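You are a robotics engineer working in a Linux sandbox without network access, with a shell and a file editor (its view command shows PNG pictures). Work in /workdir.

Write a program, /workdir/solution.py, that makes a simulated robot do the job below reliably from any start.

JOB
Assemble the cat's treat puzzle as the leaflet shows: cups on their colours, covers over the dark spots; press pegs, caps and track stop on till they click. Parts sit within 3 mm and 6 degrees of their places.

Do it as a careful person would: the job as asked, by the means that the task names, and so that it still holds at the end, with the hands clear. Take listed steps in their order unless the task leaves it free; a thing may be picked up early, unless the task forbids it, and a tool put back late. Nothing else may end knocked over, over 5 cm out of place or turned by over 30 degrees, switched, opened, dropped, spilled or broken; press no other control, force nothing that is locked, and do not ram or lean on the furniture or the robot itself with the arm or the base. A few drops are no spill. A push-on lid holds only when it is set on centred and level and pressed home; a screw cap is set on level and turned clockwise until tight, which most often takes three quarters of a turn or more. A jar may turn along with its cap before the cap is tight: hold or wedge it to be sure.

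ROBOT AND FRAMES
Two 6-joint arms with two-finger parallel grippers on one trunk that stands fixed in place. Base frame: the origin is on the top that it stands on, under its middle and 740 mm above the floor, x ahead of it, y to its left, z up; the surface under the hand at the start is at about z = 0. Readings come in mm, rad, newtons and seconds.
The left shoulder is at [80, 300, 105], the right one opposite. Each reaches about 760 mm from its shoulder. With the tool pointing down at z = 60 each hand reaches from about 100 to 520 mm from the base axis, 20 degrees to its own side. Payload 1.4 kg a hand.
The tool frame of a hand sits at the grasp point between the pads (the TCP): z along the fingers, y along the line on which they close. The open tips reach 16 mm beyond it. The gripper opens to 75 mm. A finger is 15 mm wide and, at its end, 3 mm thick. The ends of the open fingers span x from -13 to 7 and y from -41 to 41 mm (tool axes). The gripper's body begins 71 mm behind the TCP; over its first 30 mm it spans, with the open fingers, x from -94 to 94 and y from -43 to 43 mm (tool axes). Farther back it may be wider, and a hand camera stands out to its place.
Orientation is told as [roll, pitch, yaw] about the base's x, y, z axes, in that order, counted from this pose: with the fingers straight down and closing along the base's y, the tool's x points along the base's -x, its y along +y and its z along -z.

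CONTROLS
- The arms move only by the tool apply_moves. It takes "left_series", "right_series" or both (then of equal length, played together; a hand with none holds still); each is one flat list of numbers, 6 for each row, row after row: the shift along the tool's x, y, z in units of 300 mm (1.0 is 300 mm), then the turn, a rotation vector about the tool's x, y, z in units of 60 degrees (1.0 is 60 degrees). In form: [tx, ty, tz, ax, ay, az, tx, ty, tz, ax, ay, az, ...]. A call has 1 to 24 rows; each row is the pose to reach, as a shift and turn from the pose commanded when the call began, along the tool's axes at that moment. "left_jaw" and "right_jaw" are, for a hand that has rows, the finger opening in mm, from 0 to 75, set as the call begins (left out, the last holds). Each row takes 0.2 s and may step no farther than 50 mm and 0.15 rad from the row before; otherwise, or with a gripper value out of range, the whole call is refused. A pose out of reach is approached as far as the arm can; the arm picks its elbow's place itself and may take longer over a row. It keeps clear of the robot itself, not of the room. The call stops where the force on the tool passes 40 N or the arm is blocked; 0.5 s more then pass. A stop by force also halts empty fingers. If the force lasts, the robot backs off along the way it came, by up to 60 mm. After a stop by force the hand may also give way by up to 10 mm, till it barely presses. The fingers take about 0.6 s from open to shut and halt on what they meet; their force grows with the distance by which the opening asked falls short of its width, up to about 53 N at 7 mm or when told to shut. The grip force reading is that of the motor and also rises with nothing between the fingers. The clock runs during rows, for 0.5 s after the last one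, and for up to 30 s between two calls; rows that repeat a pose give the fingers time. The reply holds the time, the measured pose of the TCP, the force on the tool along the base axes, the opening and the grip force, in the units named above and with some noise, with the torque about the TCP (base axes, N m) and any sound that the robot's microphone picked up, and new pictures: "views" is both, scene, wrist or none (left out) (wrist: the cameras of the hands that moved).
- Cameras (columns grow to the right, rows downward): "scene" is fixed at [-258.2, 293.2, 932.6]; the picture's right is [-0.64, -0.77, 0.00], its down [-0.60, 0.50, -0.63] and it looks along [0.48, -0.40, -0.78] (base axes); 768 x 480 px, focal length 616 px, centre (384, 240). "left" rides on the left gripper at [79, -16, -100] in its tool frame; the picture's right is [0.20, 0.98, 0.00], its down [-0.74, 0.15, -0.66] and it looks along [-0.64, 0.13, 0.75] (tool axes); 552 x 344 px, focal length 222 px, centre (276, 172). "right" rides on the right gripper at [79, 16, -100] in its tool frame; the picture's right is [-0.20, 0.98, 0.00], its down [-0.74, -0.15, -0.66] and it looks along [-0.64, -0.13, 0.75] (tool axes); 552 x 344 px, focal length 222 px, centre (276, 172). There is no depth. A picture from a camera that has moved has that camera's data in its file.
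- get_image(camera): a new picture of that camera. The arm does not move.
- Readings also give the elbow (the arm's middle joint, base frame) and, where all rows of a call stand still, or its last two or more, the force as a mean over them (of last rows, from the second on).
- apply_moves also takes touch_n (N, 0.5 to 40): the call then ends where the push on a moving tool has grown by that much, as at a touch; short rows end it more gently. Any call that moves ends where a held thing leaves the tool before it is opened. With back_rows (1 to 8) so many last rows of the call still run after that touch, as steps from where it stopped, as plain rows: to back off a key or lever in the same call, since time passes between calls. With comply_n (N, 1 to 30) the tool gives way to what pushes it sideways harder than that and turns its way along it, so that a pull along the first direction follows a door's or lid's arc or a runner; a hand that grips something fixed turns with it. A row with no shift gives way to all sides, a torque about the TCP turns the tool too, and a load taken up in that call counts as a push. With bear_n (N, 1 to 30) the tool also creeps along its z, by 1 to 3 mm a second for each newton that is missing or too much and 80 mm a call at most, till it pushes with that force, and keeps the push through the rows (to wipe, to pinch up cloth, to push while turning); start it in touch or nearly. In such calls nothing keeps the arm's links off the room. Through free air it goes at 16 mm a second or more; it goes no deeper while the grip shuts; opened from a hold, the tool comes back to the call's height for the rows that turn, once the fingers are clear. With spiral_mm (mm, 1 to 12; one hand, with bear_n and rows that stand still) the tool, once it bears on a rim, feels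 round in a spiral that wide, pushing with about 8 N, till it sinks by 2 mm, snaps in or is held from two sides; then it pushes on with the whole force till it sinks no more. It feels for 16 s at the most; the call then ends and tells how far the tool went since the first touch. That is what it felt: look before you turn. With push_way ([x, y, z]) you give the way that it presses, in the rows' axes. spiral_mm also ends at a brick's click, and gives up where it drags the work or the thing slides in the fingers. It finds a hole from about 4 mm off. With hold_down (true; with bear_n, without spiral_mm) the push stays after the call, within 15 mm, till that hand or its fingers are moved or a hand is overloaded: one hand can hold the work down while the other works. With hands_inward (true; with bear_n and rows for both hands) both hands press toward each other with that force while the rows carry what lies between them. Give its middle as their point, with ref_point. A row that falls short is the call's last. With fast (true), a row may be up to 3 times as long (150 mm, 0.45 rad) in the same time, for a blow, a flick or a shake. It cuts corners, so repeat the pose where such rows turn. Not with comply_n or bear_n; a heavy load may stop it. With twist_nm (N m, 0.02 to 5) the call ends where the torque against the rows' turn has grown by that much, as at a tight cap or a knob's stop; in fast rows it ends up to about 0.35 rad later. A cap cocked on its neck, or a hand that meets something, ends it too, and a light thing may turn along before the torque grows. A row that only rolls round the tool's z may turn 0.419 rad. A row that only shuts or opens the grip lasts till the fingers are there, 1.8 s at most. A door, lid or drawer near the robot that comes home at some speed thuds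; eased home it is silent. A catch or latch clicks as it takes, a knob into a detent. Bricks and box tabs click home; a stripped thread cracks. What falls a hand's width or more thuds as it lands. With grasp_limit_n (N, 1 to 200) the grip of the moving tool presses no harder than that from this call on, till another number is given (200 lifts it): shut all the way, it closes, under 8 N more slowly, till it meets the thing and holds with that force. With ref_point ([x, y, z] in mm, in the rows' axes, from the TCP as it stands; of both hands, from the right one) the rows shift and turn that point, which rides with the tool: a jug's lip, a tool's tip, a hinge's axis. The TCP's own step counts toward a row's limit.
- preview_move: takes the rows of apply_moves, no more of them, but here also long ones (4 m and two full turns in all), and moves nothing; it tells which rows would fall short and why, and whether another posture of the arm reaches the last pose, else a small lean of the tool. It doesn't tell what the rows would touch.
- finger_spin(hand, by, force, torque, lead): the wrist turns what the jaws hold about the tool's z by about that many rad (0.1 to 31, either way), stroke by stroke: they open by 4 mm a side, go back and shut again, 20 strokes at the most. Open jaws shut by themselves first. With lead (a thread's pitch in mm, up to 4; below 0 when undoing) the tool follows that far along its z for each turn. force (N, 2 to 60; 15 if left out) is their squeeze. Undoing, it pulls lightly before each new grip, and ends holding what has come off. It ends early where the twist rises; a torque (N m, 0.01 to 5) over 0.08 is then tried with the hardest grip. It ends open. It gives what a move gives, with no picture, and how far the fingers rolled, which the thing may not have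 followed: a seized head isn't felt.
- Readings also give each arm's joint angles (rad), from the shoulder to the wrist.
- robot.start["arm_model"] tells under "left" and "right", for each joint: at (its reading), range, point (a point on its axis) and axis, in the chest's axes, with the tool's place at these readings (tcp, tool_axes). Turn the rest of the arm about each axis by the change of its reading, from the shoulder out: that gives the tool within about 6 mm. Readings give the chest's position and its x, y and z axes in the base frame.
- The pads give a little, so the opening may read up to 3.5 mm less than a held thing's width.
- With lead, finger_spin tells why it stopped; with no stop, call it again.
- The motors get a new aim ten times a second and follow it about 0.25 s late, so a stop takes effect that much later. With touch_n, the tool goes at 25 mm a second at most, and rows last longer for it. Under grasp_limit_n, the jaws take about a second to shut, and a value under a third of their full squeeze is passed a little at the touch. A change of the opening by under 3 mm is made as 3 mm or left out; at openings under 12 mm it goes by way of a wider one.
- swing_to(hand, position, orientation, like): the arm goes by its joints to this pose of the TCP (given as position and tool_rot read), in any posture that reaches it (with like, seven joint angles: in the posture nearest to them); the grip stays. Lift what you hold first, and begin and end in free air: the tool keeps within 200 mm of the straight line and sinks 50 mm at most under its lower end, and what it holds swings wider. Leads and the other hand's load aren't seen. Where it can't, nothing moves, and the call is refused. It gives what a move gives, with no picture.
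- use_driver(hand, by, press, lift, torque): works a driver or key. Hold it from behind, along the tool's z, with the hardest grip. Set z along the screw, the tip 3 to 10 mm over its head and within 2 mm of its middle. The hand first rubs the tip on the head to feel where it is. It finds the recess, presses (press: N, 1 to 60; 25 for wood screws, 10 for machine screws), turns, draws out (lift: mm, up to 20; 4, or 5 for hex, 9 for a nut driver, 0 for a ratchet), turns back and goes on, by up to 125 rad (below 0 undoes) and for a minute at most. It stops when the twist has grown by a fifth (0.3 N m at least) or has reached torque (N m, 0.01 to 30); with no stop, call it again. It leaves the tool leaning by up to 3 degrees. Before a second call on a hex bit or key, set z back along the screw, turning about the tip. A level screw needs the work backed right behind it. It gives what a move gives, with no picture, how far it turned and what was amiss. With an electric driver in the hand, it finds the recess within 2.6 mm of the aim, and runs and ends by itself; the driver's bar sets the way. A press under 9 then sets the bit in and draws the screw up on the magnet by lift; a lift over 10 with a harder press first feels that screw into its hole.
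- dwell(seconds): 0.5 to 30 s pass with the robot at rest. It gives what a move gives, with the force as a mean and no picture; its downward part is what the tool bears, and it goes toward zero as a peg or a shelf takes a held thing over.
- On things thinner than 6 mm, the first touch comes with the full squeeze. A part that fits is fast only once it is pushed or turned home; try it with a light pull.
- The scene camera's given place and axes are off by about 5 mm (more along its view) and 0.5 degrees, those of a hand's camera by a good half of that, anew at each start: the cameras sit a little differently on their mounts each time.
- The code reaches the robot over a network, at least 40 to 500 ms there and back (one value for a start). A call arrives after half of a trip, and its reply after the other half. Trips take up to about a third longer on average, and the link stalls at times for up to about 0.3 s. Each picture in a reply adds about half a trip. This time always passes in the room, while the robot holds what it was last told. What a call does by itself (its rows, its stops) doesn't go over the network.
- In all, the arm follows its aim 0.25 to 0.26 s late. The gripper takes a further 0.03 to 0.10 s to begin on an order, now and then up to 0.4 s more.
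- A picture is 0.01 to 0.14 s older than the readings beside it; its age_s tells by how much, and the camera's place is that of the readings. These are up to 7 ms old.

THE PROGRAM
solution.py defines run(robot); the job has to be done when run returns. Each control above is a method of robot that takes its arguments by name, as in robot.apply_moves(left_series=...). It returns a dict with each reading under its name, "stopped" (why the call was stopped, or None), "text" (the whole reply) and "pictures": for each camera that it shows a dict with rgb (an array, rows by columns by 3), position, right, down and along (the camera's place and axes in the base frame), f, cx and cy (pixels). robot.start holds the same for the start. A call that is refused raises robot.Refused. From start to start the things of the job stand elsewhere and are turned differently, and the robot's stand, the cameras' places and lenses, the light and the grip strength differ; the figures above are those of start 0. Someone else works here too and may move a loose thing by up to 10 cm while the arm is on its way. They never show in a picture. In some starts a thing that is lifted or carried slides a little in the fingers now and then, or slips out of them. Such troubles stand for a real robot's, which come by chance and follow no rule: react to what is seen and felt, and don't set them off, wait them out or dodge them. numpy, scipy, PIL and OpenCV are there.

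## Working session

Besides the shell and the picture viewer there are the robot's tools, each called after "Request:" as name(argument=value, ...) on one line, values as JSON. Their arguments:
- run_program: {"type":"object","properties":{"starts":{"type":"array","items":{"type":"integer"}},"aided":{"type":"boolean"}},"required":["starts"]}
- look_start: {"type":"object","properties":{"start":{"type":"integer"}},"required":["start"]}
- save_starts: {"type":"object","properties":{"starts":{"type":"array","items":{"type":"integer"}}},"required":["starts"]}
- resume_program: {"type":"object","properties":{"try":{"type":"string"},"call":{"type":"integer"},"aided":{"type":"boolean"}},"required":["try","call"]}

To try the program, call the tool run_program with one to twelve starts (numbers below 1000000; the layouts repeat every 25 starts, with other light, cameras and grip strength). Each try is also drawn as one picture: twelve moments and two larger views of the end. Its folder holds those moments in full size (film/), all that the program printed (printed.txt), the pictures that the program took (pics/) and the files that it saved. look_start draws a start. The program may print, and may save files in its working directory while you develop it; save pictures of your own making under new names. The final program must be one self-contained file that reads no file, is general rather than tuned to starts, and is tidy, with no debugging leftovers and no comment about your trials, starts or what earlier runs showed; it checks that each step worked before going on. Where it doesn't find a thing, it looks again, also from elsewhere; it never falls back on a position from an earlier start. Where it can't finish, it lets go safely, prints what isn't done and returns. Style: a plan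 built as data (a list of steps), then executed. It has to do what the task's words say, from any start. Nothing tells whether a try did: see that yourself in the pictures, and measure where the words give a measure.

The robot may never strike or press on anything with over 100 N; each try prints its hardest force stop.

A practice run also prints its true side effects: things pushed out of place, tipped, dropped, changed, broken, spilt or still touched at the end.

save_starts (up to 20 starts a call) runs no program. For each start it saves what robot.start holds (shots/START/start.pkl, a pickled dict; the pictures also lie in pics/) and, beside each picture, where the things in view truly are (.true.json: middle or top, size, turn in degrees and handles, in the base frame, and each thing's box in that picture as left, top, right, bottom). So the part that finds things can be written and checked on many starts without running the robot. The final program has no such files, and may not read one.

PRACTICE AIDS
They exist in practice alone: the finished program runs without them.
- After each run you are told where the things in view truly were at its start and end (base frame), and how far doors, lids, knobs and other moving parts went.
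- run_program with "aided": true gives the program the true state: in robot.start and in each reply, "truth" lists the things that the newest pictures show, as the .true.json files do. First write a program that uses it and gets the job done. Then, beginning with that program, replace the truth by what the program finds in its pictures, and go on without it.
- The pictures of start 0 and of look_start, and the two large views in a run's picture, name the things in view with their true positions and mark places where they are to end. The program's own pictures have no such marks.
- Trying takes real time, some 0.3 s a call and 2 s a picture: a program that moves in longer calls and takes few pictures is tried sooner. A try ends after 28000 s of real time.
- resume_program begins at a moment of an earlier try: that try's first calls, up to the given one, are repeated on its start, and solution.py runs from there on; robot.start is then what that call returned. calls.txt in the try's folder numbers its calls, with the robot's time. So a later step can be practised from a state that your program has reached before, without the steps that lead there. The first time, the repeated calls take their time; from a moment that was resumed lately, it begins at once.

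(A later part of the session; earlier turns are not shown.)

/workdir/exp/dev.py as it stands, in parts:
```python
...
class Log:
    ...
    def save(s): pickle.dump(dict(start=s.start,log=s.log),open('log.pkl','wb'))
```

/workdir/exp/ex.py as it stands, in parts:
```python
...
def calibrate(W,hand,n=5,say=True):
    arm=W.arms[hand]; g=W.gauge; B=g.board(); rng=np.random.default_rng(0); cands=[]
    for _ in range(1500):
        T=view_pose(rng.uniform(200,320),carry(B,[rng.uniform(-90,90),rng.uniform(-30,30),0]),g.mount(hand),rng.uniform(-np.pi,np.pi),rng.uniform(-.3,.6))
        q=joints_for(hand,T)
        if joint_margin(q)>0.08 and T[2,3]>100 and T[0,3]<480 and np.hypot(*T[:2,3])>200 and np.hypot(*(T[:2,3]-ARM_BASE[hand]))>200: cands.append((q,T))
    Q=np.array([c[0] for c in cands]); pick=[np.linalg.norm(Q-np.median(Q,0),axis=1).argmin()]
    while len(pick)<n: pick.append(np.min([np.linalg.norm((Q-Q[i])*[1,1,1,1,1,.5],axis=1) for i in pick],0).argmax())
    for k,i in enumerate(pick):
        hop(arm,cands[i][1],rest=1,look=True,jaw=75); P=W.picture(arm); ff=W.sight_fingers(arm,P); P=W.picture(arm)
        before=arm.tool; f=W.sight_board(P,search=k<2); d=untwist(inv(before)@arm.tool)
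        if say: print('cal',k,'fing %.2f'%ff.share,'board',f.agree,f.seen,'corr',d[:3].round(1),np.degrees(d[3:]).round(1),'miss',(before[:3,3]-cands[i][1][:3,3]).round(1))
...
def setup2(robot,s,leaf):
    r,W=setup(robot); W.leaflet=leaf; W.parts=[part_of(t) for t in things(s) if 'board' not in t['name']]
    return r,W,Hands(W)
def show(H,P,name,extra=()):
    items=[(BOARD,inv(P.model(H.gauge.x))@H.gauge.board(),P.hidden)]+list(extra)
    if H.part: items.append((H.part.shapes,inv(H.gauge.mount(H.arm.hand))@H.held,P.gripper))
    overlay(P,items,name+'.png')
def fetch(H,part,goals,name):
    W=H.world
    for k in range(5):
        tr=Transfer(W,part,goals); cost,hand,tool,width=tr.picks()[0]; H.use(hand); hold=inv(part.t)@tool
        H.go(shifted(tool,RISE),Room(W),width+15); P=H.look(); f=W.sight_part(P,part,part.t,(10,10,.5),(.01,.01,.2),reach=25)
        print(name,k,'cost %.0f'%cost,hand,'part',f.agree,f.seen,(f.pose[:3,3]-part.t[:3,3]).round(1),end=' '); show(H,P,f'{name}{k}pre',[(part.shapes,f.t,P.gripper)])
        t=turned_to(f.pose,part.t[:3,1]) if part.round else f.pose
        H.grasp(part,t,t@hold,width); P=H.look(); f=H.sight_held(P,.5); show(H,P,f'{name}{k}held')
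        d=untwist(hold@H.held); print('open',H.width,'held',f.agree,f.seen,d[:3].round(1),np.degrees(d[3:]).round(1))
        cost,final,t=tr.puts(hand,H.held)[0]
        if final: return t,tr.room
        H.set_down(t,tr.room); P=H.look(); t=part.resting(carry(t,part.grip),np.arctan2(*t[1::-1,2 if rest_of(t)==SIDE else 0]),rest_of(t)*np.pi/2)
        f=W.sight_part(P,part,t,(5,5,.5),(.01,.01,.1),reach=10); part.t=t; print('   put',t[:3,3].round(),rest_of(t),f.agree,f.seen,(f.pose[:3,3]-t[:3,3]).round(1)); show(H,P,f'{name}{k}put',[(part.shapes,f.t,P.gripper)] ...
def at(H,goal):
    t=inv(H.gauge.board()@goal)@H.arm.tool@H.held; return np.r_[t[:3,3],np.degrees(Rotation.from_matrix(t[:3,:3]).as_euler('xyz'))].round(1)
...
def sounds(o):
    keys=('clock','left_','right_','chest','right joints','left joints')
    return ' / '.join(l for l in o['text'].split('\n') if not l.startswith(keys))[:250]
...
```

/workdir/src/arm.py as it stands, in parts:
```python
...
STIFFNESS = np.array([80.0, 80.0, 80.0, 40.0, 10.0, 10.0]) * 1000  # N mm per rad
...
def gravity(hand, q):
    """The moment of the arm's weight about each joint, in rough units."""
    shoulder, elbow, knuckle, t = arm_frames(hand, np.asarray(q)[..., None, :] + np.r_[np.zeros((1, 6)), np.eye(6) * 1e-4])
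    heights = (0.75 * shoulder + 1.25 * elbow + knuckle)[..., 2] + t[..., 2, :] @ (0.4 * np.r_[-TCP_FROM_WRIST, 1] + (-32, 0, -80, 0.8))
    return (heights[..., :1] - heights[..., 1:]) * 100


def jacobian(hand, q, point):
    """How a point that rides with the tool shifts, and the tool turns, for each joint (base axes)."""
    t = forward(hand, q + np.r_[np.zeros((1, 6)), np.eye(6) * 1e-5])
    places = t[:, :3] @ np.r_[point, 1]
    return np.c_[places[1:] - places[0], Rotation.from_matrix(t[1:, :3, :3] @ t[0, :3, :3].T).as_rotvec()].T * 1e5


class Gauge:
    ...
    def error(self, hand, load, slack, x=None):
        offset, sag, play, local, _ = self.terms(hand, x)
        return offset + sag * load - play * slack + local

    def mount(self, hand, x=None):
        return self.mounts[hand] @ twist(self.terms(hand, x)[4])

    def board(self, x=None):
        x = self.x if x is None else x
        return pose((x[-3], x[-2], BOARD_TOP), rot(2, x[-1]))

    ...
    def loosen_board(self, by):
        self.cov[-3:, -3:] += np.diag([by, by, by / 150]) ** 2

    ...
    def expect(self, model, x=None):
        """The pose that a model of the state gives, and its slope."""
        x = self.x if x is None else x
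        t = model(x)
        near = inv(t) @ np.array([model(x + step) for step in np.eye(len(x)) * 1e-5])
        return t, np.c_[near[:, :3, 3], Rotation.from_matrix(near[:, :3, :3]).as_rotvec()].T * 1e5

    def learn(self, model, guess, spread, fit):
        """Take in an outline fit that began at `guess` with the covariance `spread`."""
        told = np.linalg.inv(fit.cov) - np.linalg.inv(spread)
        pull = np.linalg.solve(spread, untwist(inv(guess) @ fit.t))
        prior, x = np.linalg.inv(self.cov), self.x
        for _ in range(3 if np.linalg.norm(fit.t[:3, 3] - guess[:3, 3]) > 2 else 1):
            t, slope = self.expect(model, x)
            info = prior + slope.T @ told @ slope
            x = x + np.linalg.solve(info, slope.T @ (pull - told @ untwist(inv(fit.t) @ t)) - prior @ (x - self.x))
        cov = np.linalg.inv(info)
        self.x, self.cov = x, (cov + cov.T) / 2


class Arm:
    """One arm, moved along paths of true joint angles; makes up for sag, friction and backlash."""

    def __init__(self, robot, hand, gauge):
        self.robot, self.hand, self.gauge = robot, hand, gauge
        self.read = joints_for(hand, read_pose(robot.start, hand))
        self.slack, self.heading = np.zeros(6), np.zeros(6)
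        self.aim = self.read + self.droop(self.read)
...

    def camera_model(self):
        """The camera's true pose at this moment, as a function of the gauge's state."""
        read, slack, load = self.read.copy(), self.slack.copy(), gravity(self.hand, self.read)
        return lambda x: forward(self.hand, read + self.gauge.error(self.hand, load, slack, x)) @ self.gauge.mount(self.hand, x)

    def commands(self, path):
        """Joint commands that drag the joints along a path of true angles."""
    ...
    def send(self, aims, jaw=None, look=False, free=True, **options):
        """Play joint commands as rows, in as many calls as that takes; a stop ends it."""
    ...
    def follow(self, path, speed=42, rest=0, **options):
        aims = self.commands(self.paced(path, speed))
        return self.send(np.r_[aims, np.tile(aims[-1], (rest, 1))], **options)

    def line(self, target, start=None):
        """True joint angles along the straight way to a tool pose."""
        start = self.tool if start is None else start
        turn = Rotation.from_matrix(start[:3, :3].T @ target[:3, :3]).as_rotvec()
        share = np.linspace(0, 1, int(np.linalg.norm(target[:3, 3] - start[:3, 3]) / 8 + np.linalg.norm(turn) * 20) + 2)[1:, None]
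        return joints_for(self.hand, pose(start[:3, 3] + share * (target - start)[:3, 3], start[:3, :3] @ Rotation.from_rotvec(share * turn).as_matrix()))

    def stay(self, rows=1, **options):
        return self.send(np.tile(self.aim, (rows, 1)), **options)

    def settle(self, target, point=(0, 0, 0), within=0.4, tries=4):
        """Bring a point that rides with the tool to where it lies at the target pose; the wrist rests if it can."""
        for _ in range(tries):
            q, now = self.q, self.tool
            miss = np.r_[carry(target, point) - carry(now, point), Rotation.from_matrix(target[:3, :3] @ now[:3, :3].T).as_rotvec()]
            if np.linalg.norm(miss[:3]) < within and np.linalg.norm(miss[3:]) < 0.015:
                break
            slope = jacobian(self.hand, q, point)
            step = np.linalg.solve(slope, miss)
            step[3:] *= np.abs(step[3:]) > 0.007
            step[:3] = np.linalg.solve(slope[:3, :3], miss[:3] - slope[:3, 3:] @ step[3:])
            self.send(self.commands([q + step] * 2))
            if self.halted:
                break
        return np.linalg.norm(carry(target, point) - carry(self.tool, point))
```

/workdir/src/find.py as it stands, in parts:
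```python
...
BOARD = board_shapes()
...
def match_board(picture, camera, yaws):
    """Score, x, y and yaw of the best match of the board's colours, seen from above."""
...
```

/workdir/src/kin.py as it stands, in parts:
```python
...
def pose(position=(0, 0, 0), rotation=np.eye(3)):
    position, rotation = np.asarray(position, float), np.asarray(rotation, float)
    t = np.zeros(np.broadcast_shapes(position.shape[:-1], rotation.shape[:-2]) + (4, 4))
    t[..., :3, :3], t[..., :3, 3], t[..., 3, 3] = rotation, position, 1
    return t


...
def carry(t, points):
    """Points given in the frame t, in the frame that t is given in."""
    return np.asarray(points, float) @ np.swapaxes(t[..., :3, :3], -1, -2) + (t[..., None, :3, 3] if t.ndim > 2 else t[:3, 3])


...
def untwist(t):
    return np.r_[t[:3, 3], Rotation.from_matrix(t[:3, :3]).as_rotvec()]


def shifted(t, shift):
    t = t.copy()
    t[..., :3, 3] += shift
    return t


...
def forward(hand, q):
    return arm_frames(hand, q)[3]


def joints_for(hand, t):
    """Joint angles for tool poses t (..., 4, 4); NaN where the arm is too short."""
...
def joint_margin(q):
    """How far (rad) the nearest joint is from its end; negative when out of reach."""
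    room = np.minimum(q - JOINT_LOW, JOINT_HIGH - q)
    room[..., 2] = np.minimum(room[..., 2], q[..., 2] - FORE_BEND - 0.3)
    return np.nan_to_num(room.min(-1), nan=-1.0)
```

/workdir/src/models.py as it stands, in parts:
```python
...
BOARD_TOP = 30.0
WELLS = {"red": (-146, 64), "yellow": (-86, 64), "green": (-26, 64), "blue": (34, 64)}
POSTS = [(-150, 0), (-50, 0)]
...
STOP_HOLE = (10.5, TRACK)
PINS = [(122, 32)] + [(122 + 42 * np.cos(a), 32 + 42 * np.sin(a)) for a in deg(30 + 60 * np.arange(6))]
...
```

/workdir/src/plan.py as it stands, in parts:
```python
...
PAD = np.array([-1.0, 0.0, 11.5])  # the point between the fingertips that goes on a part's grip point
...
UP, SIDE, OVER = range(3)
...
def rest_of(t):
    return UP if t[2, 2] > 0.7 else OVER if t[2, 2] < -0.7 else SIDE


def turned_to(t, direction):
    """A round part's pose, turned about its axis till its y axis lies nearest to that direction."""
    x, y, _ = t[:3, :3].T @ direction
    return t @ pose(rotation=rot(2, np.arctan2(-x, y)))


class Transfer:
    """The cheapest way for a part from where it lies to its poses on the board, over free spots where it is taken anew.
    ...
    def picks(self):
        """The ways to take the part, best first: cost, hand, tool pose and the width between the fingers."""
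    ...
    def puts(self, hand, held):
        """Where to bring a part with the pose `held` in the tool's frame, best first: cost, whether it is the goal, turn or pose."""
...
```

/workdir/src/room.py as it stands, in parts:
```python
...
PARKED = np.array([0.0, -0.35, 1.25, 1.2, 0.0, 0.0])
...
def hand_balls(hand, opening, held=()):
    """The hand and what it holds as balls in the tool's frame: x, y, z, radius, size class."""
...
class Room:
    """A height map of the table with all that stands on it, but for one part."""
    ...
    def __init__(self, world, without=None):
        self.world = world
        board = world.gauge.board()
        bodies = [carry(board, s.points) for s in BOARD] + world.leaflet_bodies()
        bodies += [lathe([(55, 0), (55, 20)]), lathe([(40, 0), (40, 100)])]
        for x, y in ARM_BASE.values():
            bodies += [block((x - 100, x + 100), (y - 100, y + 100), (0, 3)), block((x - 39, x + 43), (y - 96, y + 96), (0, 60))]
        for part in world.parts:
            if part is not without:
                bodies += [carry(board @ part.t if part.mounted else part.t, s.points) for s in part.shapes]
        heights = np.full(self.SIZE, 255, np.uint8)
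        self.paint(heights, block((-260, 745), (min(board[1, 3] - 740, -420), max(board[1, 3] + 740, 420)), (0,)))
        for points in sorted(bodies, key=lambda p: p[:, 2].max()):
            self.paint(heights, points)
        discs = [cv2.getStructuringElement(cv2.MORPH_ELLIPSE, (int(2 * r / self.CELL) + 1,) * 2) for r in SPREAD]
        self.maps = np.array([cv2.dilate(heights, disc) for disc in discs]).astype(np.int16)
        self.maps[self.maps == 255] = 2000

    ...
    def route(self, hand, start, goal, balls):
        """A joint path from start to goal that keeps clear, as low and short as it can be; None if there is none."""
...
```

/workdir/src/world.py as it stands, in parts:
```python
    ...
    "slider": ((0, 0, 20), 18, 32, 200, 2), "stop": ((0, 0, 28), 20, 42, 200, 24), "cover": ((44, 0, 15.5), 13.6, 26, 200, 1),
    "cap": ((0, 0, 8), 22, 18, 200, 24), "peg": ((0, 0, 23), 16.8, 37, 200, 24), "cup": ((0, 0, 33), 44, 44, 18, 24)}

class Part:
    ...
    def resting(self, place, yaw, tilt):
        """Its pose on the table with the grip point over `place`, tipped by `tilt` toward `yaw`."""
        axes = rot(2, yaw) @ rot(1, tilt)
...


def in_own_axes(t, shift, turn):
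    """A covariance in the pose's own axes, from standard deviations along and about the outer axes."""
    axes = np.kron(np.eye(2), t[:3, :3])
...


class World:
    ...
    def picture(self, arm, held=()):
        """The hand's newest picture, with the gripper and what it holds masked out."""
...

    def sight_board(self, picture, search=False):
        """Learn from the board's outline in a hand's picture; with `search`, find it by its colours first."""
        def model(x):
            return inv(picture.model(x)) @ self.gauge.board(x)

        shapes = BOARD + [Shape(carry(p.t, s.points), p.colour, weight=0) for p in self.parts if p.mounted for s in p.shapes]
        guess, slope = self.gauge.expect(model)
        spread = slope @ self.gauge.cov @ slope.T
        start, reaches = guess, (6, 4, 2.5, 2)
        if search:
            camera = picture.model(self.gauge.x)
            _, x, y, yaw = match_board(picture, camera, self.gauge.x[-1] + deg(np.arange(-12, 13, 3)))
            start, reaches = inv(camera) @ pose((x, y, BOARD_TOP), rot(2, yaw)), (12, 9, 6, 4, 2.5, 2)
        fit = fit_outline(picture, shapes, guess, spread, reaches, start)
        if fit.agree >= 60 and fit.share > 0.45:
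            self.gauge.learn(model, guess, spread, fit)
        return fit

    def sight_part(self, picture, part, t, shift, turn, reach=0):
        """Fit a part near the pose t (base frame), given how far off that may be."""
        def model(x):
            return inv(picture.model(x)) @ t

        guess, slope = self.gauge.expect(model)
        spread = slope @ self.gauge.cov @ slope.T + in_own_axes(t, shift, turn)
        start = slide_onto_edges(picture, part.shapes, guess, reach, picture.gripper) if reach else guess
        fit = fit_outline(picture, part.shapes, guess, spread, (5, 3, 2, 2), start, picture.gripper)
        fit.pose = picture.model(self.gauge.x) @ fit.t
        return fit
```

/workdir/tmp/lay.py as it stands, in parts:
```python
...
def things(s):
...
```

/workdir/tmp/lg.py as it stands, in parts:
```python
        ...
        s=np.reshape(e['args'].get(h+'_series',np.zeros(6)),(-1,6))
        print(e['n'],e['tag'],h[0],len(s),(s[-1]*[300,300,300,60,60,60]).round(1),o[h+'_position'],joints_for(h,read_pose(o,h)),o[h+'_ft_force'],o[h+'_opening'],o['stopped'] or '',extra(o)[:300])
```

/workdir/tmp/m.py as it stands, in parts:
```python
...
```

```bash
cd /workdir; python - <<'E'
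import re
s=open('src/arm.py').read()
s=s.replace('''        self.x, self.cov = x, (cov + cov.T) / 2

''','''        self.x, self.cov = x, (cov + cov.T) / 2

    def learn_touch(self, model, height):
        """Take in that the point which the model gives lies at this height."""
        t, slope = self.expect(model)
        h = t[2, :3] @ slope[:3]
        gain = self.cov @ h / (h @ self.cov @ h + 0.4 ** 2)
        self.x, self.cov = self.x + gain * (height - t[2, 3]), self.cov - np.outer(gain, h @ self.cov)

''')
s=s.replace('''    def camera_model(self):
        """The camera's true pose at this moment, as a function of the gauge's state."""
        read, slack, load = self.read.copy(), self.slack.copy(), gravity(self.hand, self.read)
        return lambda x: forward(self.hand, read + self.gauge.error(self.hand, load, slack, x)) @ self.gauge.mount(self.hand, x)
''','''    def tool_model(self):
        """The tool's true pose at this moment, as a function of the gauge's state."""
        read, slack, load = self.read.copy(), self.slack.copy(), gravity(self.hand, self.read)
        return lambda x: forward(self.hand, read + self.gauge.error(self.hand, load, slack, x))

    def camera_model(self):
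        tool = self.tool_model()
        return lambda x: tool(x) @ self.gauge.mount(self.hand, x)
''')
a=s.index('    def settle(')
s=s[:a]+'''    def miss(self, target, point):
        """How far a point that rides with the tool is from its place at the target pose, and the turn that is missing."""
        now = self.tool
        return np.r_[carry(target, point) - carry(now, point), Rotation.from_matrix(target[:3, :3] @ now[:3, :3].T).as_rotvec()]

    def nudge(self, target, point, rows=2, **options):
        """One short move that takes the point to its place at the target pose; the wrist rests if it can."""
        q, miss = self.q, self.miss(target, point)
        slope = jacobian(self.hand, q, point)
        step = np.linalg.solve(slope, miss)
        step[3:] *= np.abs(step[3:]) > 0.007
        step[:3] = np.linalg.solve(slope[:3, :3], miss[:3] - slope[:3, 3:] @ step[3:])
        self.send(self.commands(q + step * np.minimum(np.arange(1, rows + 1) / max(rows - 1, 1), 1)[:, None]), **options)

    def settle(self, target, point, within=0.4, tries=4, **options):
        """Nudge the point until it is there; gives the distance that is left."""
        for _ in range(tries):
            miss = self.miss(target, point)
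            if np.linalg.norm(miss[:3]) < within and np.linalg.norm(miss[3:]) < 0.015:
                break
            self.nudge(target, point, **options)
            if self.halted:
                break
        return np.linalg.norm(self.miss(target, point)[:3])
'''
open('src/arm.py','w').write(s)
s=open('src/room.py').read()
s=s.replace("block((x - 100, x + 100), (y - 100, y + 100), (0, 3))","block((x - 40, x + 42), (y - 102, y + 102), (0, 3))")
open('src/room.py','w').write(s)
s=open('src/world.py').read()
s=s.replace('"peg": ((0, 0, 23), 16.8','"peg": ((0, 0, 25), 16.6')
a=s.index('    def sight_board(');b=s.index('    def sight_part(')
s=s[:a]+'''    def fit_board(self, picture, reach=0):
        """Fit the board's outline in a hand's picture; with a reach (pixels), it may lie that far off."""
        def model(x):
            return inv(picture.model(x)) @ self.gauge.board(x)

        shapes = BOARD + [Shape(carry(p.t, s.points), p.colour, weight=0) for p in self.parts if p.mounted for s in p.shapes]
        guess, slope = self.gauge.expect(model)
        spread = slope @ self.gauge.cov @ slope.T
        if reach == np.inf:
            camera = picture.model(self.gauge.x)
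            _, x, y, yaw = match_board(picture, camera, self.gauge.x[-1] + deg(np.arange(-12, 13, 3)))
            fit = fit_outline(picture, shapes, guess, spread, (12, 9, 6, 4, 2.5, 2), inv(camera) @ pose((x, y, BOARD_TOP), rot(2, yaw)))
        elif reach:
            start = slide_onto_edges(picture, shapes, guess, reach, turns=deg([-4, -2, 0, 2, 4]))
            fit = fit_outline(picture, shapes, guess, spread, (9, 6, 4, 2.5, 2), start)
        else:
            fit = fit_outline(picture, shapes, guess, spread)
        fit.lesson = model, guess, spread, fit
        return fit

    def sight_board(self, picture, reach=0):
        fit = self.fit_board(picture, reach)
        if fit.agree >= 60 and fit.share > 0.45:
            self.gauge.learn(*fit.lesson)
        return fit

'''+s[b:]
open('src/world.py','w').write(s)
s=open('exp/ex.py').read()
s=s.replace("f=W.sight_board(P,search=k<2)","f=W.sight_board(P,np.inf if k<2 else 0)")
open('exp/ex.py','w').write(s)
E
cat > src/handle.py <<'E'
from plan import *

# ---------------------------------------------------------------- taking, carrying and setting down
RISE = np.array([0.0, 0.0, 40.0])
UPWARD = np.array([0.0, 0.0, 1.0])
TIPS = np.array([(3.6, 17.0), (5.2, 14.9), (-2.8, 17.0), (-5.6, 14.9)])  # x and z of a fingertip's corners


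class Trouble(Exception):
    """Something did not go as planned; the step is begun anew from what is seen then."""


class Hands:
    """Moves of the two arms, one at a time, and the part that is in hand."""

    def __init__(self, world):
        self.world, self.gauge = world, world.gauge
        self.arm = self.part = self.held = None

    def held_bodies(self):
        return [carry(self.held, s.points) for s in self.part.shapes] if self.part else []

    def look(self):
        return self.world.picture(self.arm, self.held_bodies())

    def use(self, hand):
        if self.arm is not None and self.arm.hand != hand:
            self.travel(PARKED, Room(self.world), look=False)
        self.arm = self.world.arms[hand]

    def travel(self, goal, room, jaw=None, look=True):
        """Go to these joint angles by a clear way."""
        arm = self.arm
        path = room.route(arm.hand, arm.q, goal, hand_balls(arm.hand, max(arm.opening, jaw or 0), self.held_bodies()))
        if path is None:
            raise Trouble("no clear way")
        arm.follow(path, rest=int(look), look=look, jaw=jaw)
        if arm.halted:
            raise Trouble("the arm was stopped on its way")

    def go(self, tool, room, jaw=None):
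        goal = joints_for(self.arm.hand, tool)
        if joint_margin(goal) < 0.01:
            raise Trouble("out of reach")
        self.travel(goal, room, jaw)

    def slide(self, tool, speed=14, look=False, **options):
        """Go straight to a tool pose, as far as the joints allow."""
        path = self.arm.line(tool)
        path = path[:np.r_[joint_margin(path) > 0.005, False].argmin()]
        if len(path):
            self.arm.follow(path, speed, rest=int(look), look=look, **options)

    def touch_down(self, tool, point, beyond=4.0):
        """Come down past a tool pose till something stops the hand; gives the height above that pose, or None."""
        for depth in (beyond, beyond + 4, beyond + 8):
            target = shifted(tool, -depth * UPWARD)
            self.arm.nudge(target, point, rows=4, free=False)
            height = -self.arm.miss(tool, point)[2]
            if height > 2 - depth:
                return height
        return None

    def feel_table(self, tool):
        """Set the open fingertips on the table at this tool pose, to learn its true height."""
        arm = self.arm
        tips = np.array([(x, side * (arm.opening / 2 + 1), z) for x, z in TIPS for side in (-1, 1)])
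        level = shifted(tool, -carry(tool, tips)[:, 2].min() * UPWARD)
        self.slide(shifted(level, 4 * UPWARD))
        height = self.touch_down(level, PAD)
        print("  table at %.1f" % (99 if height is None else height), end="")  #D
        if height is None or height > 7:
            raise Trouble("the table is not where it should be")
        model, tip = arm.tool_model(), pose(tips[carry(arm.tool, tips)[:, 2].argmin()])
        self.gauge.learn_touch(lambda x: model(x) @ tip, 0.0)

    def grasp(self, part, hold, width, picture):
        """Come down on a part that the picture shows, shut the fingers and lift it. `hold` is the tool's pose on it."""
        arm = self.arm
        if part.round:
            self.feel_table(part.t @ hold)
            before = part.t  #D
            part.t = self.world.sight_part(picture, part, part.t, (6, 6, 0.1), (0.003, 0.003, 0.1), 8).pose
            print(" shift", (part.t - before)[:3, 3].round(1), end="")  #D
            self.slide(part.t @ hold, 8)
        else:
            self.slide(shifted(part.t @ hold, UPWARD))
        tool = part.t @ hold
        if arm.halted or arm.settle(tool, PAD, within=0.8, tries=3) > 4:
            raise Trouble("the hand did not get down to the part")
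        arm.stay(3, jaw=0, grasp_limit_n=part.squeeze)
        held = inv(arm.tool) @ part.t
        self.width = arm.opening
        if not width - 6 < arm.opening < width + 4:
            raise Trouble("the fingers did not close on the part")
        if part.round and width == part.width:
            held = turned_to(held, (0, 1, 0))
            held = held @ pose(part.grip, rot(0, -np.arcsin(-held[1, 2]))) @ pose(-part.grip)
        held[1, 3] -= carry(held, part.grip if width == part.width else (0, 0, part.length / 2))[1]
        self.part, self.held = part, held
        self.slide(shifted(tool, RISE), look=True)

    def fit_held(self, picture, shift, turn, reach=0):
        tool = inv(self.gauge.mount(self.arm.hand))
        spread = in_own_axes(self.held, shift, turn)
        start = slide_onto_edges(picture, self.part.shapes, tool @ self.held, reach, picture.gripper) if reach else None
        fit = fit_outline(picture, self.part.shapes, tool @ self.held, spread, (5, 3, 2, 2), start, picture.gripper)
        fit.pose = inv(tool) @ fit.t
        return fit

    def release(self, clear=13):
        arm = self.arm
        self.part.t = arm.tool @ self.held
        arm.stay(2, jaw=self.width + clear + 2, free=False)
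        self.part = self.held = None
        self.slide(shifted(arm.tool, RISE), look=True)

    def set_down(self, t, room):
        """Put the part in hand on the table at the pose t."""
        tool = t @ inv(self.held)
        self.go(shifted(tool, RISE * 0.6), room)
        self.slide(shifted(tool, 3 * UPWARD), 10)
        height = self.touch_down(tool, PAD, 3.0)
        print("  down at %.1f" % (99 if height is None else height), end="")  #D
        self.release()
E
cat > exp/ex2.py <<'E'
from ex import *
import os
def tr_of(r,kind,near):
    c=[t for t in (r.last_truth or []) if kind in t['name']]
    if not c: return None
    t=min(c,key=lambda t:np.linalg.norm(np.array(t['centre'])-near)); return t
def tru(r,H):
    "true pose of held part relative to true board"
    T=r.last_truth or []; b=[t for t in T if 'board' in t['name']]
    t=tr_of(r,H.part.kind,H.arm.tool[:3,3])
    if not b or not t: return ''
    p=carry(inv(pose((*b[0]['centre'][:2],30),rot(2,deg(b[0]['yaw'])))),t['centre'])
    return 'true %s t%d b%s'%(p.round(1),t['tilt'],(b[0]['centre'][:2],b[0]['yaw']))
def fetch(r,H,part,goals,name):
    W=H.world
    for k in range(5):
        tr=Transfer(W,part,goals); cost,hand,tool,width=tr.picks()[0]; H.use(hand); hold=inv(part.t)@tool
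        H.go(shifted(tool,RISE),Room(W),width+15); P=H.look(); f=W.sight_part(P,part,part.t,(10,10,.2),(.003,.003,.2),reach=25)
        print(name,k,'cost %.0f'%cost,hand,'lean %.0f'%np.degrees(np.arcsin(tool[2,0])),'part',f.agree,f.seen,(f.pose[:3,3]-part.t[:3,3]).round(1),end=' '); show(H,P,f'{name}{k}pre',[(part.shapes,f.t,P.gripper)])
        part.t=turned_to(f.pose,part.t[:3,1]) if part.round else f.pose
        H.grasp(part,hold,width,P); P=H.look(); f=H.fit_held(P,(1.2,.4,.5),(.01,.02,.03))
        d=untwist(inv(H.held)@f.pose); H.held=f.pose; show(H,P,f'{name}{k}held'); print(' open',H.width,'held',f.agree,f.seen,d[:3].round(1),np.degrees(d[3:]).round(1))
        cost,final,t=tr.puts(hand,H.held)[0]
        if final: return t,tr.room
        H.set_down(t,tr.room); P=H.look(); t=part.resting(carry(t,part.grip),np.arctan2(*t[1::-1,2 if rest_of(t)==SIDE else 0]),rest_of(t)*np.pi/2)
        f=W.sight_part(P,part,t,(5,5,.2),(.003,.003,.1),reach=10); part.t=f.pose; print('   put',t[:3,3].round(),rest_of(t),f.agree,f.seen,(f.pose[:3,3]-t[:3,3]).round(1)); show(H,P,f'{name}{k}put',[(part.shapes,f.t,P.gripper)])
def relook(H,name=None,learn=True):
    P=H.look(); fb=H.world.sight_board(P) if learn else H.world.fit_board(P); f=H.fit_held(P,(1.5,.7,1),(.02,.04,.04)); d=untwist(inv(H.held)@f.pose)
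    if name: show(H,P,name)
    return 'b%d/%d h%d/%d %s%s'%(fb.agree,fb.seen,f.agree,f.seen,d[:3].round(1),np.degrees(d[3:]).round(0))
def align(r,H,goal,z,room,name):
    T=lambda z,dx=0,dy=0: shifted(H.gauge.board()@shifted(goal,(dx,dy,0)),(0,0,z))@inv(H.held)
    H.gauge.loosen_board(1.5)
    H.go(T(z+18),room); print('  hover',relook(H,name+'h'),at(H,goal))
    H.slide(T(z),10); H.arm.settle(T(z),H.held[:3,3],tries=1); print('  low',relook(H,name+'l'),at(H,goal))
    H.arm.settle(T(z),H.held[:3,3]); print('  set',at(H,goal)); return T
def own_press(r,H,goal,name,Fs=(4,8,12,16,20,25,30,35,0)):
    arm=H.arm; h=arm.hand; aim=arm.aim.copy(); J=jacobian(h,arm.q,H.held[:3,3])[:3]; q0=arm.read
    for F in Fs:
        r.tag='press'; arm.send([aim+J.T@[0,0,-F]/STIFFNESS]*3,free=False,look=F==0); print('   F',F,at(H,goal),arm.reply[h+'_mean force'],((arm.read-q0)*1000).round(),arm.reply['stopped'] or '',sounds(arm.reply))
        if arm.halted: break
    r.tag=''; print('   after',relook(H,name+'p',False),tru(r,H))
def bear(r,H,goal,name,Fs=(8,16,24,30),**k):
    arm=H.arm; h=arm.hand
    for F in Fs:
        r.tag='bear'; arm.stay(10,bear_n=F,free=False,**k); print('   bear',F,at(H,goal),arm.reply.get(h+'_mean force'),arm.reply['stopped'] or '',sounds(arm.reply))
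    r.tag=''; print('   after',relook(H,name+'p',False),tru(r,H))
def descend(r,H,goal,T,zs):
    for z in zs:
        H.arm.nudge(T(z),H.held[:3,3],rows=3,free=False); print('   z',z,at(H,goal),H.arm.reply[H.arm.hand+'_ft_force'],sounds(H.arm.reply))
def done(H,part,goal,name,clear=9):
    H.release(clear); part.t=goal; part.mounted=True; P=H.look(); H.gauge.loosen_board(1.5); H.world.sight_board(P); B=H.gauge.board()
    f=H.world.sight_part(P,part,B@goal,(2,2,3),(.03,.03,.05),reach=6); print('   left at',(inv(B@goal)@f.pose)[:3,3].round(1),f.agree,f.seen); show(H,P,name+'e',[(part.shapes,f.t,P.gripper)])
E
cat > solution.py <<'E'
import sys; sys.path.insert(0,'/workdir/exp')
from ex2 import *
def run(robot):
    s=int(os.getcwd().split('start')[-1])
    r,W,H=setup2(robot,0,pose((552,-276,0),rot(2,-.05)))
    try:
        K=lambda k:[p for p in W.parts if p.kind==k]
        if s==0:
            H.use('left'); H.use('right'); calibrate(W,'right',7,say=False)
            for k,part in enumerate([p for p in K('peg') if p.t[1,3]>-600][:2]):
                goal=pose((*PINS[k],0)); turn,room=fetch(r,H,part,[goal],'p%d'%k); goal=goal@turn
                T=align(r,H,goal,10,room,'p%d'%k); descend(r,H,goal,T,(7,4,1,-2))
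                (own_press if k==0 else bear)(r,H,goal,'p%d'%k); done(H,part,goal,'p%d'%k)
            part=K('stop')[0]; goal=pose((*STOP_HOLE,0)); turn,room=fetch(r,H,part,[goal],'t'); goal=goal@turn
            T=align(r,H,goal,2.5,room,'t'); descend(r,H,goal,T,(0,-3,-6,-9,-12,-15)); own_press(r,H,goal,'t'); done(H,part,goal,'t')
        else:
            H.use('right'); H.use('left'); calibrate(W,'left',5,say=False); H.use('right'); calibrate(W,'right',5,say=False)
            part=K('cover')[0]; goal=pose((*POSTS[0],0)); turn,room=fetch(r,H,part,[goal],'v'); goal=goal@turn
            T=align(r,H,goal,19,room,'v'); descend(r,H,goal,T,(15,11,8,5,2,-1,-3)); done(H,part,goal,'v')
            part=K('cap')[0]; goal=pose((*POSTS[0],8)); turn,room=fetch(r,H,part,[goal],'c'); goal=goal@turn
            T=align(r,H,goal,11,room,'c'); descend(r,H,goal,T,(7,4,1,-2)); own_press(r,H,goal,'c'); done(H,part,goal,'c')
            part=[p for p in K('cup') if p.colour=='green'][0]; goal=pose((*WELLS['green'],0)); turn,room=fetch(r,H,part,[goal],'u'); goal=goal@turn
            T=align(r,H,goal,3,room,'u'); descend(r,H,goal,T,(0,-4,-8,-12,-16,-20,-24)); done(H,part,goal,'u')
    finally: r.save()
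E
python -c "import solution"; python - <<'E'
import sys; sys.path.insert(0,'/workdir/tmp')
from lay import things
print([t for t in things(0) if 'stop' in t['name'] or 'board' in t['name']])
E
```

```text
[{'name': 'puzzle board', 'centre': [325.0, -200.0, 23.0], 'size': [360.0, 200.0, 47.0], 'yaw': -90.0, 'tilt': 0, 'foot_top_z': [0.0, 47.0], 'box': [393, 37, 552, 210]}, {'name': 'track stop', 'centre': [172.0, -427.0, 10.0], 'size': [20.0, 20.0, 42.0], 'yaw': -31.0, 'tilt': 90, 'foot_top_z': [0.0, 20.0], 'box': [340, 0, 389, 54]}]
```

Request:
run_program(starts=[0,25], aided=true)

```text
start 0: the program crashed; ended at 206 s after 86 calls; force stops 0; side effects: none; picture: runs/013_start0/film.png
truly, at the start (base frame, mm): puzzle board middle [325.0, -200.0, 23.0], turned -90.0 degrees; red treat cup middle [58.0, 75.0, 22.0], turned 88.0 degrees; yellow treat cup middle [503.0, 11.0, 22.0], turned -72.0 degrees; green treat cup middle [233.0, 141.0, 22.0], turned 90.0 degrees; blue treat cup middle [144.0, -18.0, 22.0], turned 26.0 degrees; teal slider middle [238.0, -711.0, 16.0], turned 152.0 degrees; teal slider middle [170.0, -337.0, 16.0], turned 128.0 degrees; teal slider middle [63.0, -487.0, 16.0], turned 159.0 degrees; swivel cover middle [443.0, 115.0, 13.0], turned -150.0 degrees; swivel cover middle [328.0, 57.0, 13.0], turned -36.0 degrees; track stop middle [172.0, -427.0, 10.0], turned -31.0 degrees; pivot cap middle [413.0, 192.0, 9.0], turned -30.0 degrees; pivot cap middle [286.0, 191.0, 9.0], turned -172.0 degrees; orange peg middle [485.0, -554.0, 8.0], turned 124.0 degrees; orange peg middle [506.0, -664.0, 8.0], turned -130.0 degrees; orange peg middle [477.0, -392.0, 8.0], turned 68.0 degrees
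truly, at the end (base frame, mm): puzzle board middle [325.0, -200.0, 23.0], turned -90.0 degrees; red treat cup middle [58.0, 75.0, 22.0], turned 88.0 degrees; yellow treat cup middle [503.0, 11.0, 22.0], turned -72.0 degrees; green treat cup middle [233.0, 141.0, 22.0], turned 90.0 degrees; blue treat cup middle [144.0, -18.0, 22.0], turned 26.0 degrees; teal slider middle [170.0, -337.0, 16.0], turned 128.0 degrees; teal slider middle [63.0, -487.0, 16.0], turned 159.0 degrees; swivel cover middle [443.0, 115.0, 13.0], turned -150.0 degrees; swivel cover middle [328.0, 57.0, 13.0], turned -36.0 degrees; track stop middle [172.0, -427.0, 10.0], turned -31.0 degrees; pivot cap middle [413.0, 192.0, 9.0], turned -30.0 degrees; pivot cap middle [286.0, 191.0, 9.0], turned -172.0 degrees; orange peg middle [370.0, -305.0, 38.0], turned -158.0 degrees; orange peg middle [506.0, -664.0, 8.0], turned -130.0 degrees; orange peg middle [430.0, -518.0, 8.0], turned 162.0 degrees; orange peg middle [321.0, -471.0, 8.0], turned 57.0 degrees
et [ 0.2  1.6 10.9  0.3 -0.3 -0.2]
   z 7 [-0.2 -0.7  6.6 -0.3 -0.1 -0.2] [0.3, 0.6, 0.8] 
   z 4 [ 0.3 -1.5  4.6 -0.4 -0.2 -0.3] [2.1, 0.4, 1.1] 
   z 1 [ 0.1 -1.5  3.7 -0.3 -0.1 -0.3] [-0.6, -1.5, 5.2] 
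   z -2 [ 0.1 -1.5  3.5 -0.3 -0.1 -0.3] [-0.3, -0.6, 7.5] 
   F 4 [ 0.7 -1.8  3.1 -0.4 -0.3 -0.3] [0.36, -1.25, 10.33] [ 1. -0.  1. -1. -4.  3.]  
   F 8 [ 0.9 -2.   2.6 -0.4 -0.4 -0.3] [0.42, -1.9, 13.75] [ 1. -0.  3. -3. -5.  3.]  
   F 12 [ 0.9 -2.3  2.1 -0.4 -0.4 -0.3] [-0.81, -1.42, 16.76] [ 1. -0.  6. -4. -5.  3.]  
   F 16 [ 1.2 -2.6  1.6 -0.4 -0.5 -0.3] [0.72, -1.38, 21.36] [ 2. -2.  9. -7. -7.  4.]  
   F 20 [ 1.1 -4.1  0.3 -0.6 -0.5 -0.3] [-0.82, -0.8, 23.73] [ 1. -2. 15. -8. -8.  2.]  
   F 25 [ 1.1 -5.5 -3.2 -1.3 -0.5 -0.3] [-0.87, -0.5, 25.9] [  1.   9.  18. -10. -10.   3.]  
   F 30 [ 1.  -6.  -3.9 -1.3 -0.5 -0.3] [0.27, -1.16, 30.57] [  1.   8.  22. -13. -10.   3.]  
   F 35 [ 1.1 -6.1 -4.4 -1.4 -0.5 -0.3] [0.41, -0.56, 35.02] [  1.   9.  22. -13. -10.   4.]  
   F 0 [ 0.3 -1.4  3.4  0.1 -0.3 -0.3] [-1.54, -0.8, 6.71] [ 2. -7.  7. -6. -1.  3.]  
   after b162/178 h8/26 [0.1 0.  0. ][-0.  0. -0.] true [121.  31.  27.] t0 b([325.0, -200.0], -90.0)
   left at [ 0.8 -0.3  0.1] 0 40
p1 0 cost 32 right lean 0 part 47 50 [-11.5  -3.6   0.1]   table at -1.3 shift [-0.2 -0.9  0. ] open 15.2 held 20 20 [-0.  -0.  -0.5] [ 0.4  0.2 -0. ]
  down at -0.7   put [ 414. -506.    9.] 1 51 52 [0.5 3.1 0.1]
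p1 1 cost 18 right lean -45 part 35 47 [ 0.3 -0.2  0.3]   table at 2.3 shift [ 0.1  2.2 -0. ] open 14.4 held 11 14 [-0.5 -0.   0.4] [ 0.3 -0.4  0.2]
  down at 13.6   put [ 420. -482.    0.] 0 0 28 [ 0. -0. -0.]
p1 2 cost 0 right lean 0 part 0 42 [ 0. -0. -0.]   table at -0.2 shift [ 0.9 -3.8  0. ]Traceback (most recent call last):
  File "<frozen runpy>", line 203, in _run_module_as_main
  File "<frozen runpy>", line 88, in _run_code
  File "solution.py", line 11, in run
    goal=pose((*PINS[k],0)); turn,room=fetch(r,H,part,[goal],'p%d'%k); goal=goal@turn
                                       ~~~~~^^^^^^^^^^^^^^^^^^^^^^^^^
  File "/workdir/exp/ex2.py", line 21, in fetch
    H.grasp(part,hold,width,P); P=H.look(); f=H.fit_held(P,(1.2,.4,.5),(.01,.02,.03))
    ~~~~~~~^^^^^^^^^^^^^^^^^^^
  File "/workdir/src/handle.py", line 95, in grasp
    raise Trouble("the fingers did not close on the part")
handle.Trouble: the fingers did not close on the part

start 25: the program crashed; ended at 192 s after 86 calls; force stops 0; side effects: none; picture: runs/013_start25/film.png
truly, at the start (base frame, mm): puzzle board middle [325.0, -200.0, 23.0], turned -90.0 degrees; red treat cup middle [58.0, 75.0, 22.0], turned 88.0 degrees; yellow treat cup middle [503.0, 11.0, 22.0], turned -72.0 degrees; green treat cup middle [233.0, 141.0, 22.0], turned 90.0 degrees; blue treat cup middle [144.0, -18.0, 22.0], turned 26.0 degrees; teal slider middle [238.0, -711.0, 16.0], turned 152.0 degrees; teal slider middle [170.0, -337.0, 16.0], turned 128.0 degrees; teal slider middle [63.0, -487.0, 16.0], turned 159.0 degrees; swivel cover middle [443.0, 115.0, 13.0], turned -150.0 degrees; swivel cover middle [328.0, 57.0, 13.0], turned -36.0 degrees; track stop middle [172.0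, -427.0, 10.0], turned -31.0 degrees; pivot cap middle [413.0, 192.0, 9.0], turned -30.0 degrees; pivot cap middle [286.0, 191.0, 9.0], turned -172.0 degrees; orange peg middle [485.0, -554.0, 8.0], turned 124.0 degrees; orange peg middle [506.0, -664.0, 8.0], turned -130.0 degrees; orange peg middle [321.0, -471.0, 8.0], turned 57.0 degrees
truly, at the end (base frame, mm): puzzle board middle [325.0, -200.0, 23.0], turned -90.0 degrees; red treat cup middle [58.0, 75.0, 22.0], turned 88.0 degrees; yellow treat cup middle [503.0, 11.0, 22.0], turned -72.0 degrees; green treat cup middle [130.0, -121.0, 22.0], turned -105.0 degrees; blue treat cup middle [144.0, -18.0, 22.0], turned 26.0 degrees; teal slider middle [238.0, -711.0, 16.0], turned 152.0 degrees; teal slider middle [170.0, -337.0, 16.0], turned 128.0 degrees; teal slider middle [63.0, -487.0, 16.0], turned 159.0 degrees; swivel cover middle [324.0, -72.0, 43.0], turned -91.0 degrees; swivel cover middle [328.0, 57.0, 13.0], turned -36.0 degrees; track stop middle [172.0, -427.0, 10.0], turned -31.0 degrees; pivot cap middle [325.0, -50.0, 48.0], turned 60.0 degrees; pivot cap middle [286.0, 191.0, 9.0], turned -172.0 degrees; orange peg middle [485.0, -554.0, 8.0], turned 124.0 degrees; orange peg middle [506.0, -664.0, 8.0], turned -130.0 degrees; orange peg middle [477.0, -392.0, 8.0], turned 68.0 degrees
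0.  0.] [ 0.1 -1.3 27.7  0.3  0.1 -0.2]
  low b336/432 h22/27 [-0.3 -0.1 -0.1][ 0. -0. -0.] [-0.   0.  10.8 -0.2 -0.2  0.1]
  set [-0.   0.  10.8 -0.2 -0.2  0.1]
   z 7 [ 0.5 -0.5  8.6 -0.3 -0.2  0.2] [0.2, -0.3, 1.4] 
   z 4 [ 0.1 -0.6  6.5 -0.2 -0.2  0.3] [-0.3, 1.6, 2.0] 
   z 1 [-0.5  0.3  2.4 -0.1 -0.4 -0. ] [1.1, 0.1, 1.4] 
   z -2 [-1.   0.4  0.6  0.  -0.  -0.1] [1.6, -0.6, 3.0] 
   F 4 [-0.6  0.6 -0.5  0.  -0.  -0.1] [0.43, -0.63, 8.45] [ 1. -1.  6. -5.  1. -1.]  
   F 8 [-0.5  0.5 -0.3  0.   0.2 -0.1] [-0.7, 1.21, 9.66] [ 2.  1.  6. -6. -3.  2.]  
   F 12 [-0.3  0.6 -1.4  0.   0.2 -0.2] [0.36, -0.81, 16.05] [  3.   1.  11. -10.  -3.   5.]  
   F 16 [-0.2  0.8 -1.9  0.1  0.1 -0.2] [-0.88, 0.55, 18.81] [  2.   1.  12. -10.  -2.   4.]  
   F 20 [-0.2  1.  -3.   0.3  0.1 -0.2] [-1.36, 0.59, 21.47] [ 1.  4. 10. -8. -2.  3.]  
   F 25 [ 0.7  3.6 -6.4  0.9 -0.1 -0.2] [-1.42, 0.63, 25.36] [  1.   7.  20. -10.  -3.   3.]  heard: snap
   F 30 [  1.    4.8 -10.7   1.4  -0.3  -0.3] [-1.57, 0.56, 27.93] [  0.  15.  24. -12.  -2.   5.]  
   F 35 [-1.2  1.2 -1.2 -0.   0.5 -0.3] [-1.49, 0.06, 33.52] [  1.  -5.  16. -15.  -9.   4.] stopped in row 3 (left hand): the arm was blocked; the commanded pose is now the measured one stops so far: 1 / stopped in row 3 (left hand): the arm was blocked; the commanded pose is now the measured one
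   after b346/432 h16/26 [0. 0. 0.][0. 0. 0.] true [-150.    0.   18.] t0 b([325.0, -200.0], -90.0)
   left at [-0.3 -0.2  1.5] 43 45
u 0 cost 15 left lean 0 part 85 87 [-11.6  -1.4   0.3]   table at 0.6 shift [-0.1  0.4 -0.1] open 43.3 held 76 77 [2.  0.5 0. ] [ 0.   0.1 -0.1]
  down at 1.7   put [ 120. -121.    0.] 0 80 94 [ 0.6 -1.   1.8]
Traceback (most recent call last):
  File "solution.py", line 22, in run
    part=[p for p in K('cup') if p.colour=='green'][0]; goal=pose((*WELLS['green'],0)); turn,room=fetch(r,H,part,[goal],'u'); goal=goal@turn
                                                                                                  ~~~~~^^^^^^^^^^^^^^^^^^^^^
  File "/workdir/exp/ex2.py", line 17, in fetch
    tr=Transfer(W,part,goals); cost,hand,tool,width=tr.picks()[0]; H.use(hand); hold=inv(part.t)@tool
                                                    ~~~~~~~~~~^^^
IndexError: list index out of range
```

```bash
cd /workdir/runs; head -12 013_start0/printed.txt | cut -c1-260; echo; head -28 013_start25/printed.txt | cut -c1-260; cd 013_start0; python ../../tmp/m.py 4 0.8 300,130,800,560 p00pre.png p00held.png p00put.png p01held.png p0h.png p0l.png p0p.png p0e.png p11pre.png p11held.png p11put.png
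```

```text
p0 0 cost 22 right lean -45 part 51 51 [-16.5  -8.3   0.9]   table at 2.2 shift [-1.6  2.7 -0.6] open 15.2 held 12 15 [ 0.2 -0.  -0.2] [-0.1 -0.1 -0.1]
  down at 8.2   put [ 420. -561.    0.] 0 21 30 [ 3.1 -1.2  0.1]
p0 1 cost 0 right lean 0 part 39 41 [ 0.2 -1.1  0. ]   table at -0.3 shift [0.2 0.  0. ] open 15.2 held 20 26 [ 1.3 -0.3  0.2] [0.  0.1 0. ]
  hover b155/170 h23/26 [0.  0.1 0.1][ 0.  0. -0.] [-1.   0.3 28.2  0.4  0.  -0.4]
  low b162/174 h14/26 [0.1 0.1 0. ][ 0.  0. -0.] [-0.4 -0.3 10.6  0.3 -0.1  0.7]
  set [ 0.2  1.6 10.9  0.3 -0.3 -0.2]
   z 7 [-0.2 -0.7  6.6 -0.3 -0.1 -0.2] [0.3, 0.6, 0.8] 
   z 4 [ 0.3 -1.5  4.6 -0.4 -0.2 -0.3] [2.1, 0.4, 1.1] 
   z 1 [ 0.1 -1.5  3.7 -0.3 -0.1 -0.3] [-0.6, -1.5, 5.2] 
   z -2 [ 0.1 -1.5  3.5 -0.3 -0.1 -0.3] [-0.3, -0.6, 7.5] 
   F 4 [ 0.7 -1.8  3.1 -0.4 -0.3 -0.3] [0.36, -1.25, 10.33] [ 1. -0.  1. -1. -4.  3.]  
   F 8 [ 0.9 -2.   2.6 -0.4 -0.4 -0.3] [0.42, -1.9, 13.75] [ 1. -0.  3. -3. -5.  3.]  

v 0 cost 10 right lean -30 part 87 91 [-2.3 -2.8  3.5]  open 12.5 held 61 62 [-1.9  0.6  1.4] [-0.  -0.4  0.2]
  hover b485/596 h31/62 [0.1 0.3 0.2][0. 0. 0.] [ 3.1 -3.3 32.4 -0.8 -1.1  0.3]
  low b464/590 h27/61 [0.1 0.1 0.2][0. 0. 0.] [-1.1  2.8 23.2  0.3  0.4 -0.5]
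  set [ 0.2 -1.2 18.9  0.1  0.1  0.3]
   z 15 [ 0.9  0.5 15.3  0.1 -0.1  0.2] [-0.5, 0.2, 2.0] 
   z 11 [ 0.   0.8 10.9  0.  -0.1  0.3] [0.3, -0.2, 0.9] 
   z 8 [-0.2 -0.4  9.   0.1 -0.1  0.4] [2.7, -0.4, 1.8] 
   z 5 [-0.6  1.   7.3  0.5  0.2  0.3] [-0.3, 0.3, 2.8] 
   z 2 [-0.8  0.8  7.1  0.4  0.2  0.4] [-0.4, -0.7, 5.1] 
   z -1 [-0.8  0.9  6.6  0.3  0.5  0.3] [-1.3, -1.8, 5.9] 
   z -3 [-1.2  0.6  6.5  0.   1.   0.3] [-1.9, -1.7, 6.5] 
   left at [-0.5 -0.  -0.6] 47 87
c 0 cost 14 left lean 0 part 23 44 [-13.5  -1.2  -0.1]   table at -5.2 shift [2.4 0.8 0. ] open 20.9 held 23 26 [-1.2  0.1 -0.1] [-0.  -0.1  0. ]
  hover b336/419 h21/26 [-0.1  0.   0.1][-0.  0.  0.] [ 0.1 -1.3 27.7  0.3  0.1 -0.2]
  low b336/432 h22/27 [-0.3 -0.1 -0.1][ 0. -0. -0.] [-0.   0.  10.8 -0.2 -0.2  0.1]
  set [-0.   0.  10.8 -0.2 -0.2  0.1]
   z 7 [ 0.5 -0.5  8.6 -0.3 -0.2  0.2] [0.2, -0.3, 1.4] 
   z 4 [ 0.1 -0.6  6.5 -0.2 -0.2  0.3] [-0.3, 1.6, 2.0] 
   z 1 [-0.5  0.3  2.4 -0.1 -0.4 -0. ] [1.1, 0.1, 1.4] 
   z -2 [-1.   0.4  0.6  0.  -0.  -0.1] [1.6, -0.6, 3.0] 
   F 4 [-0.6  0.6 -0.5  0.  -0.  -0.1] [0.43, -0.63, 8.45] [ 1. -1.  6. -5.  1. -1.]  
   F 8 [-0.5  0.5 -0.3  0.   0.2 -0.1] [-0.7, 1.21, 9.66] [ 2.  1.  6. -6. -3.  2.]  
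   F 12 [-0.3  0.6 -1.4  0.   0.2 -0.2] [0.36, -0.81, 16.05] [  3.   1.  11. -10.  -3.   5.]  
   F 16 [-0.2  0.8 -1.9  0.1  0.1 -0.2] [-0.88, 0.55, 18.81] [  2.   1.  12. -10.  -2.   4.]  
   F 20 [-0.2  1.  -3.   0.3  0.1 -0.2] [-1.36, 0.59, 21.47] [ 1.  4. 10. -8. -2.  3.]  
   F 25 [ 0.7  3.6 -6.4  0.9 -0.1 -0.2] [-1.42, 0.63, 25.36] [  1.   7.  20. -10.  -3.   3.]  heard: snap
   F 30 [  1.    4.8 -10.7   1.4  -0.3  -0.3] [-1.57, 0.56, 27.93] [  0.  15.  24. -12.  -2.   5.]  
   F 35 [-1.2  1.2 -1.2 -0.   0.5 -0.3] [-1.49, 0.06, 33.52] [  1.  -5.  16. -15.  -9.   4.] stopped in row 3 (left hand): the arm was blocked; the commanded pose is now the measured one stops so far: 1 / stopped in row 3 (left hand): the arm was blocked; the 
```

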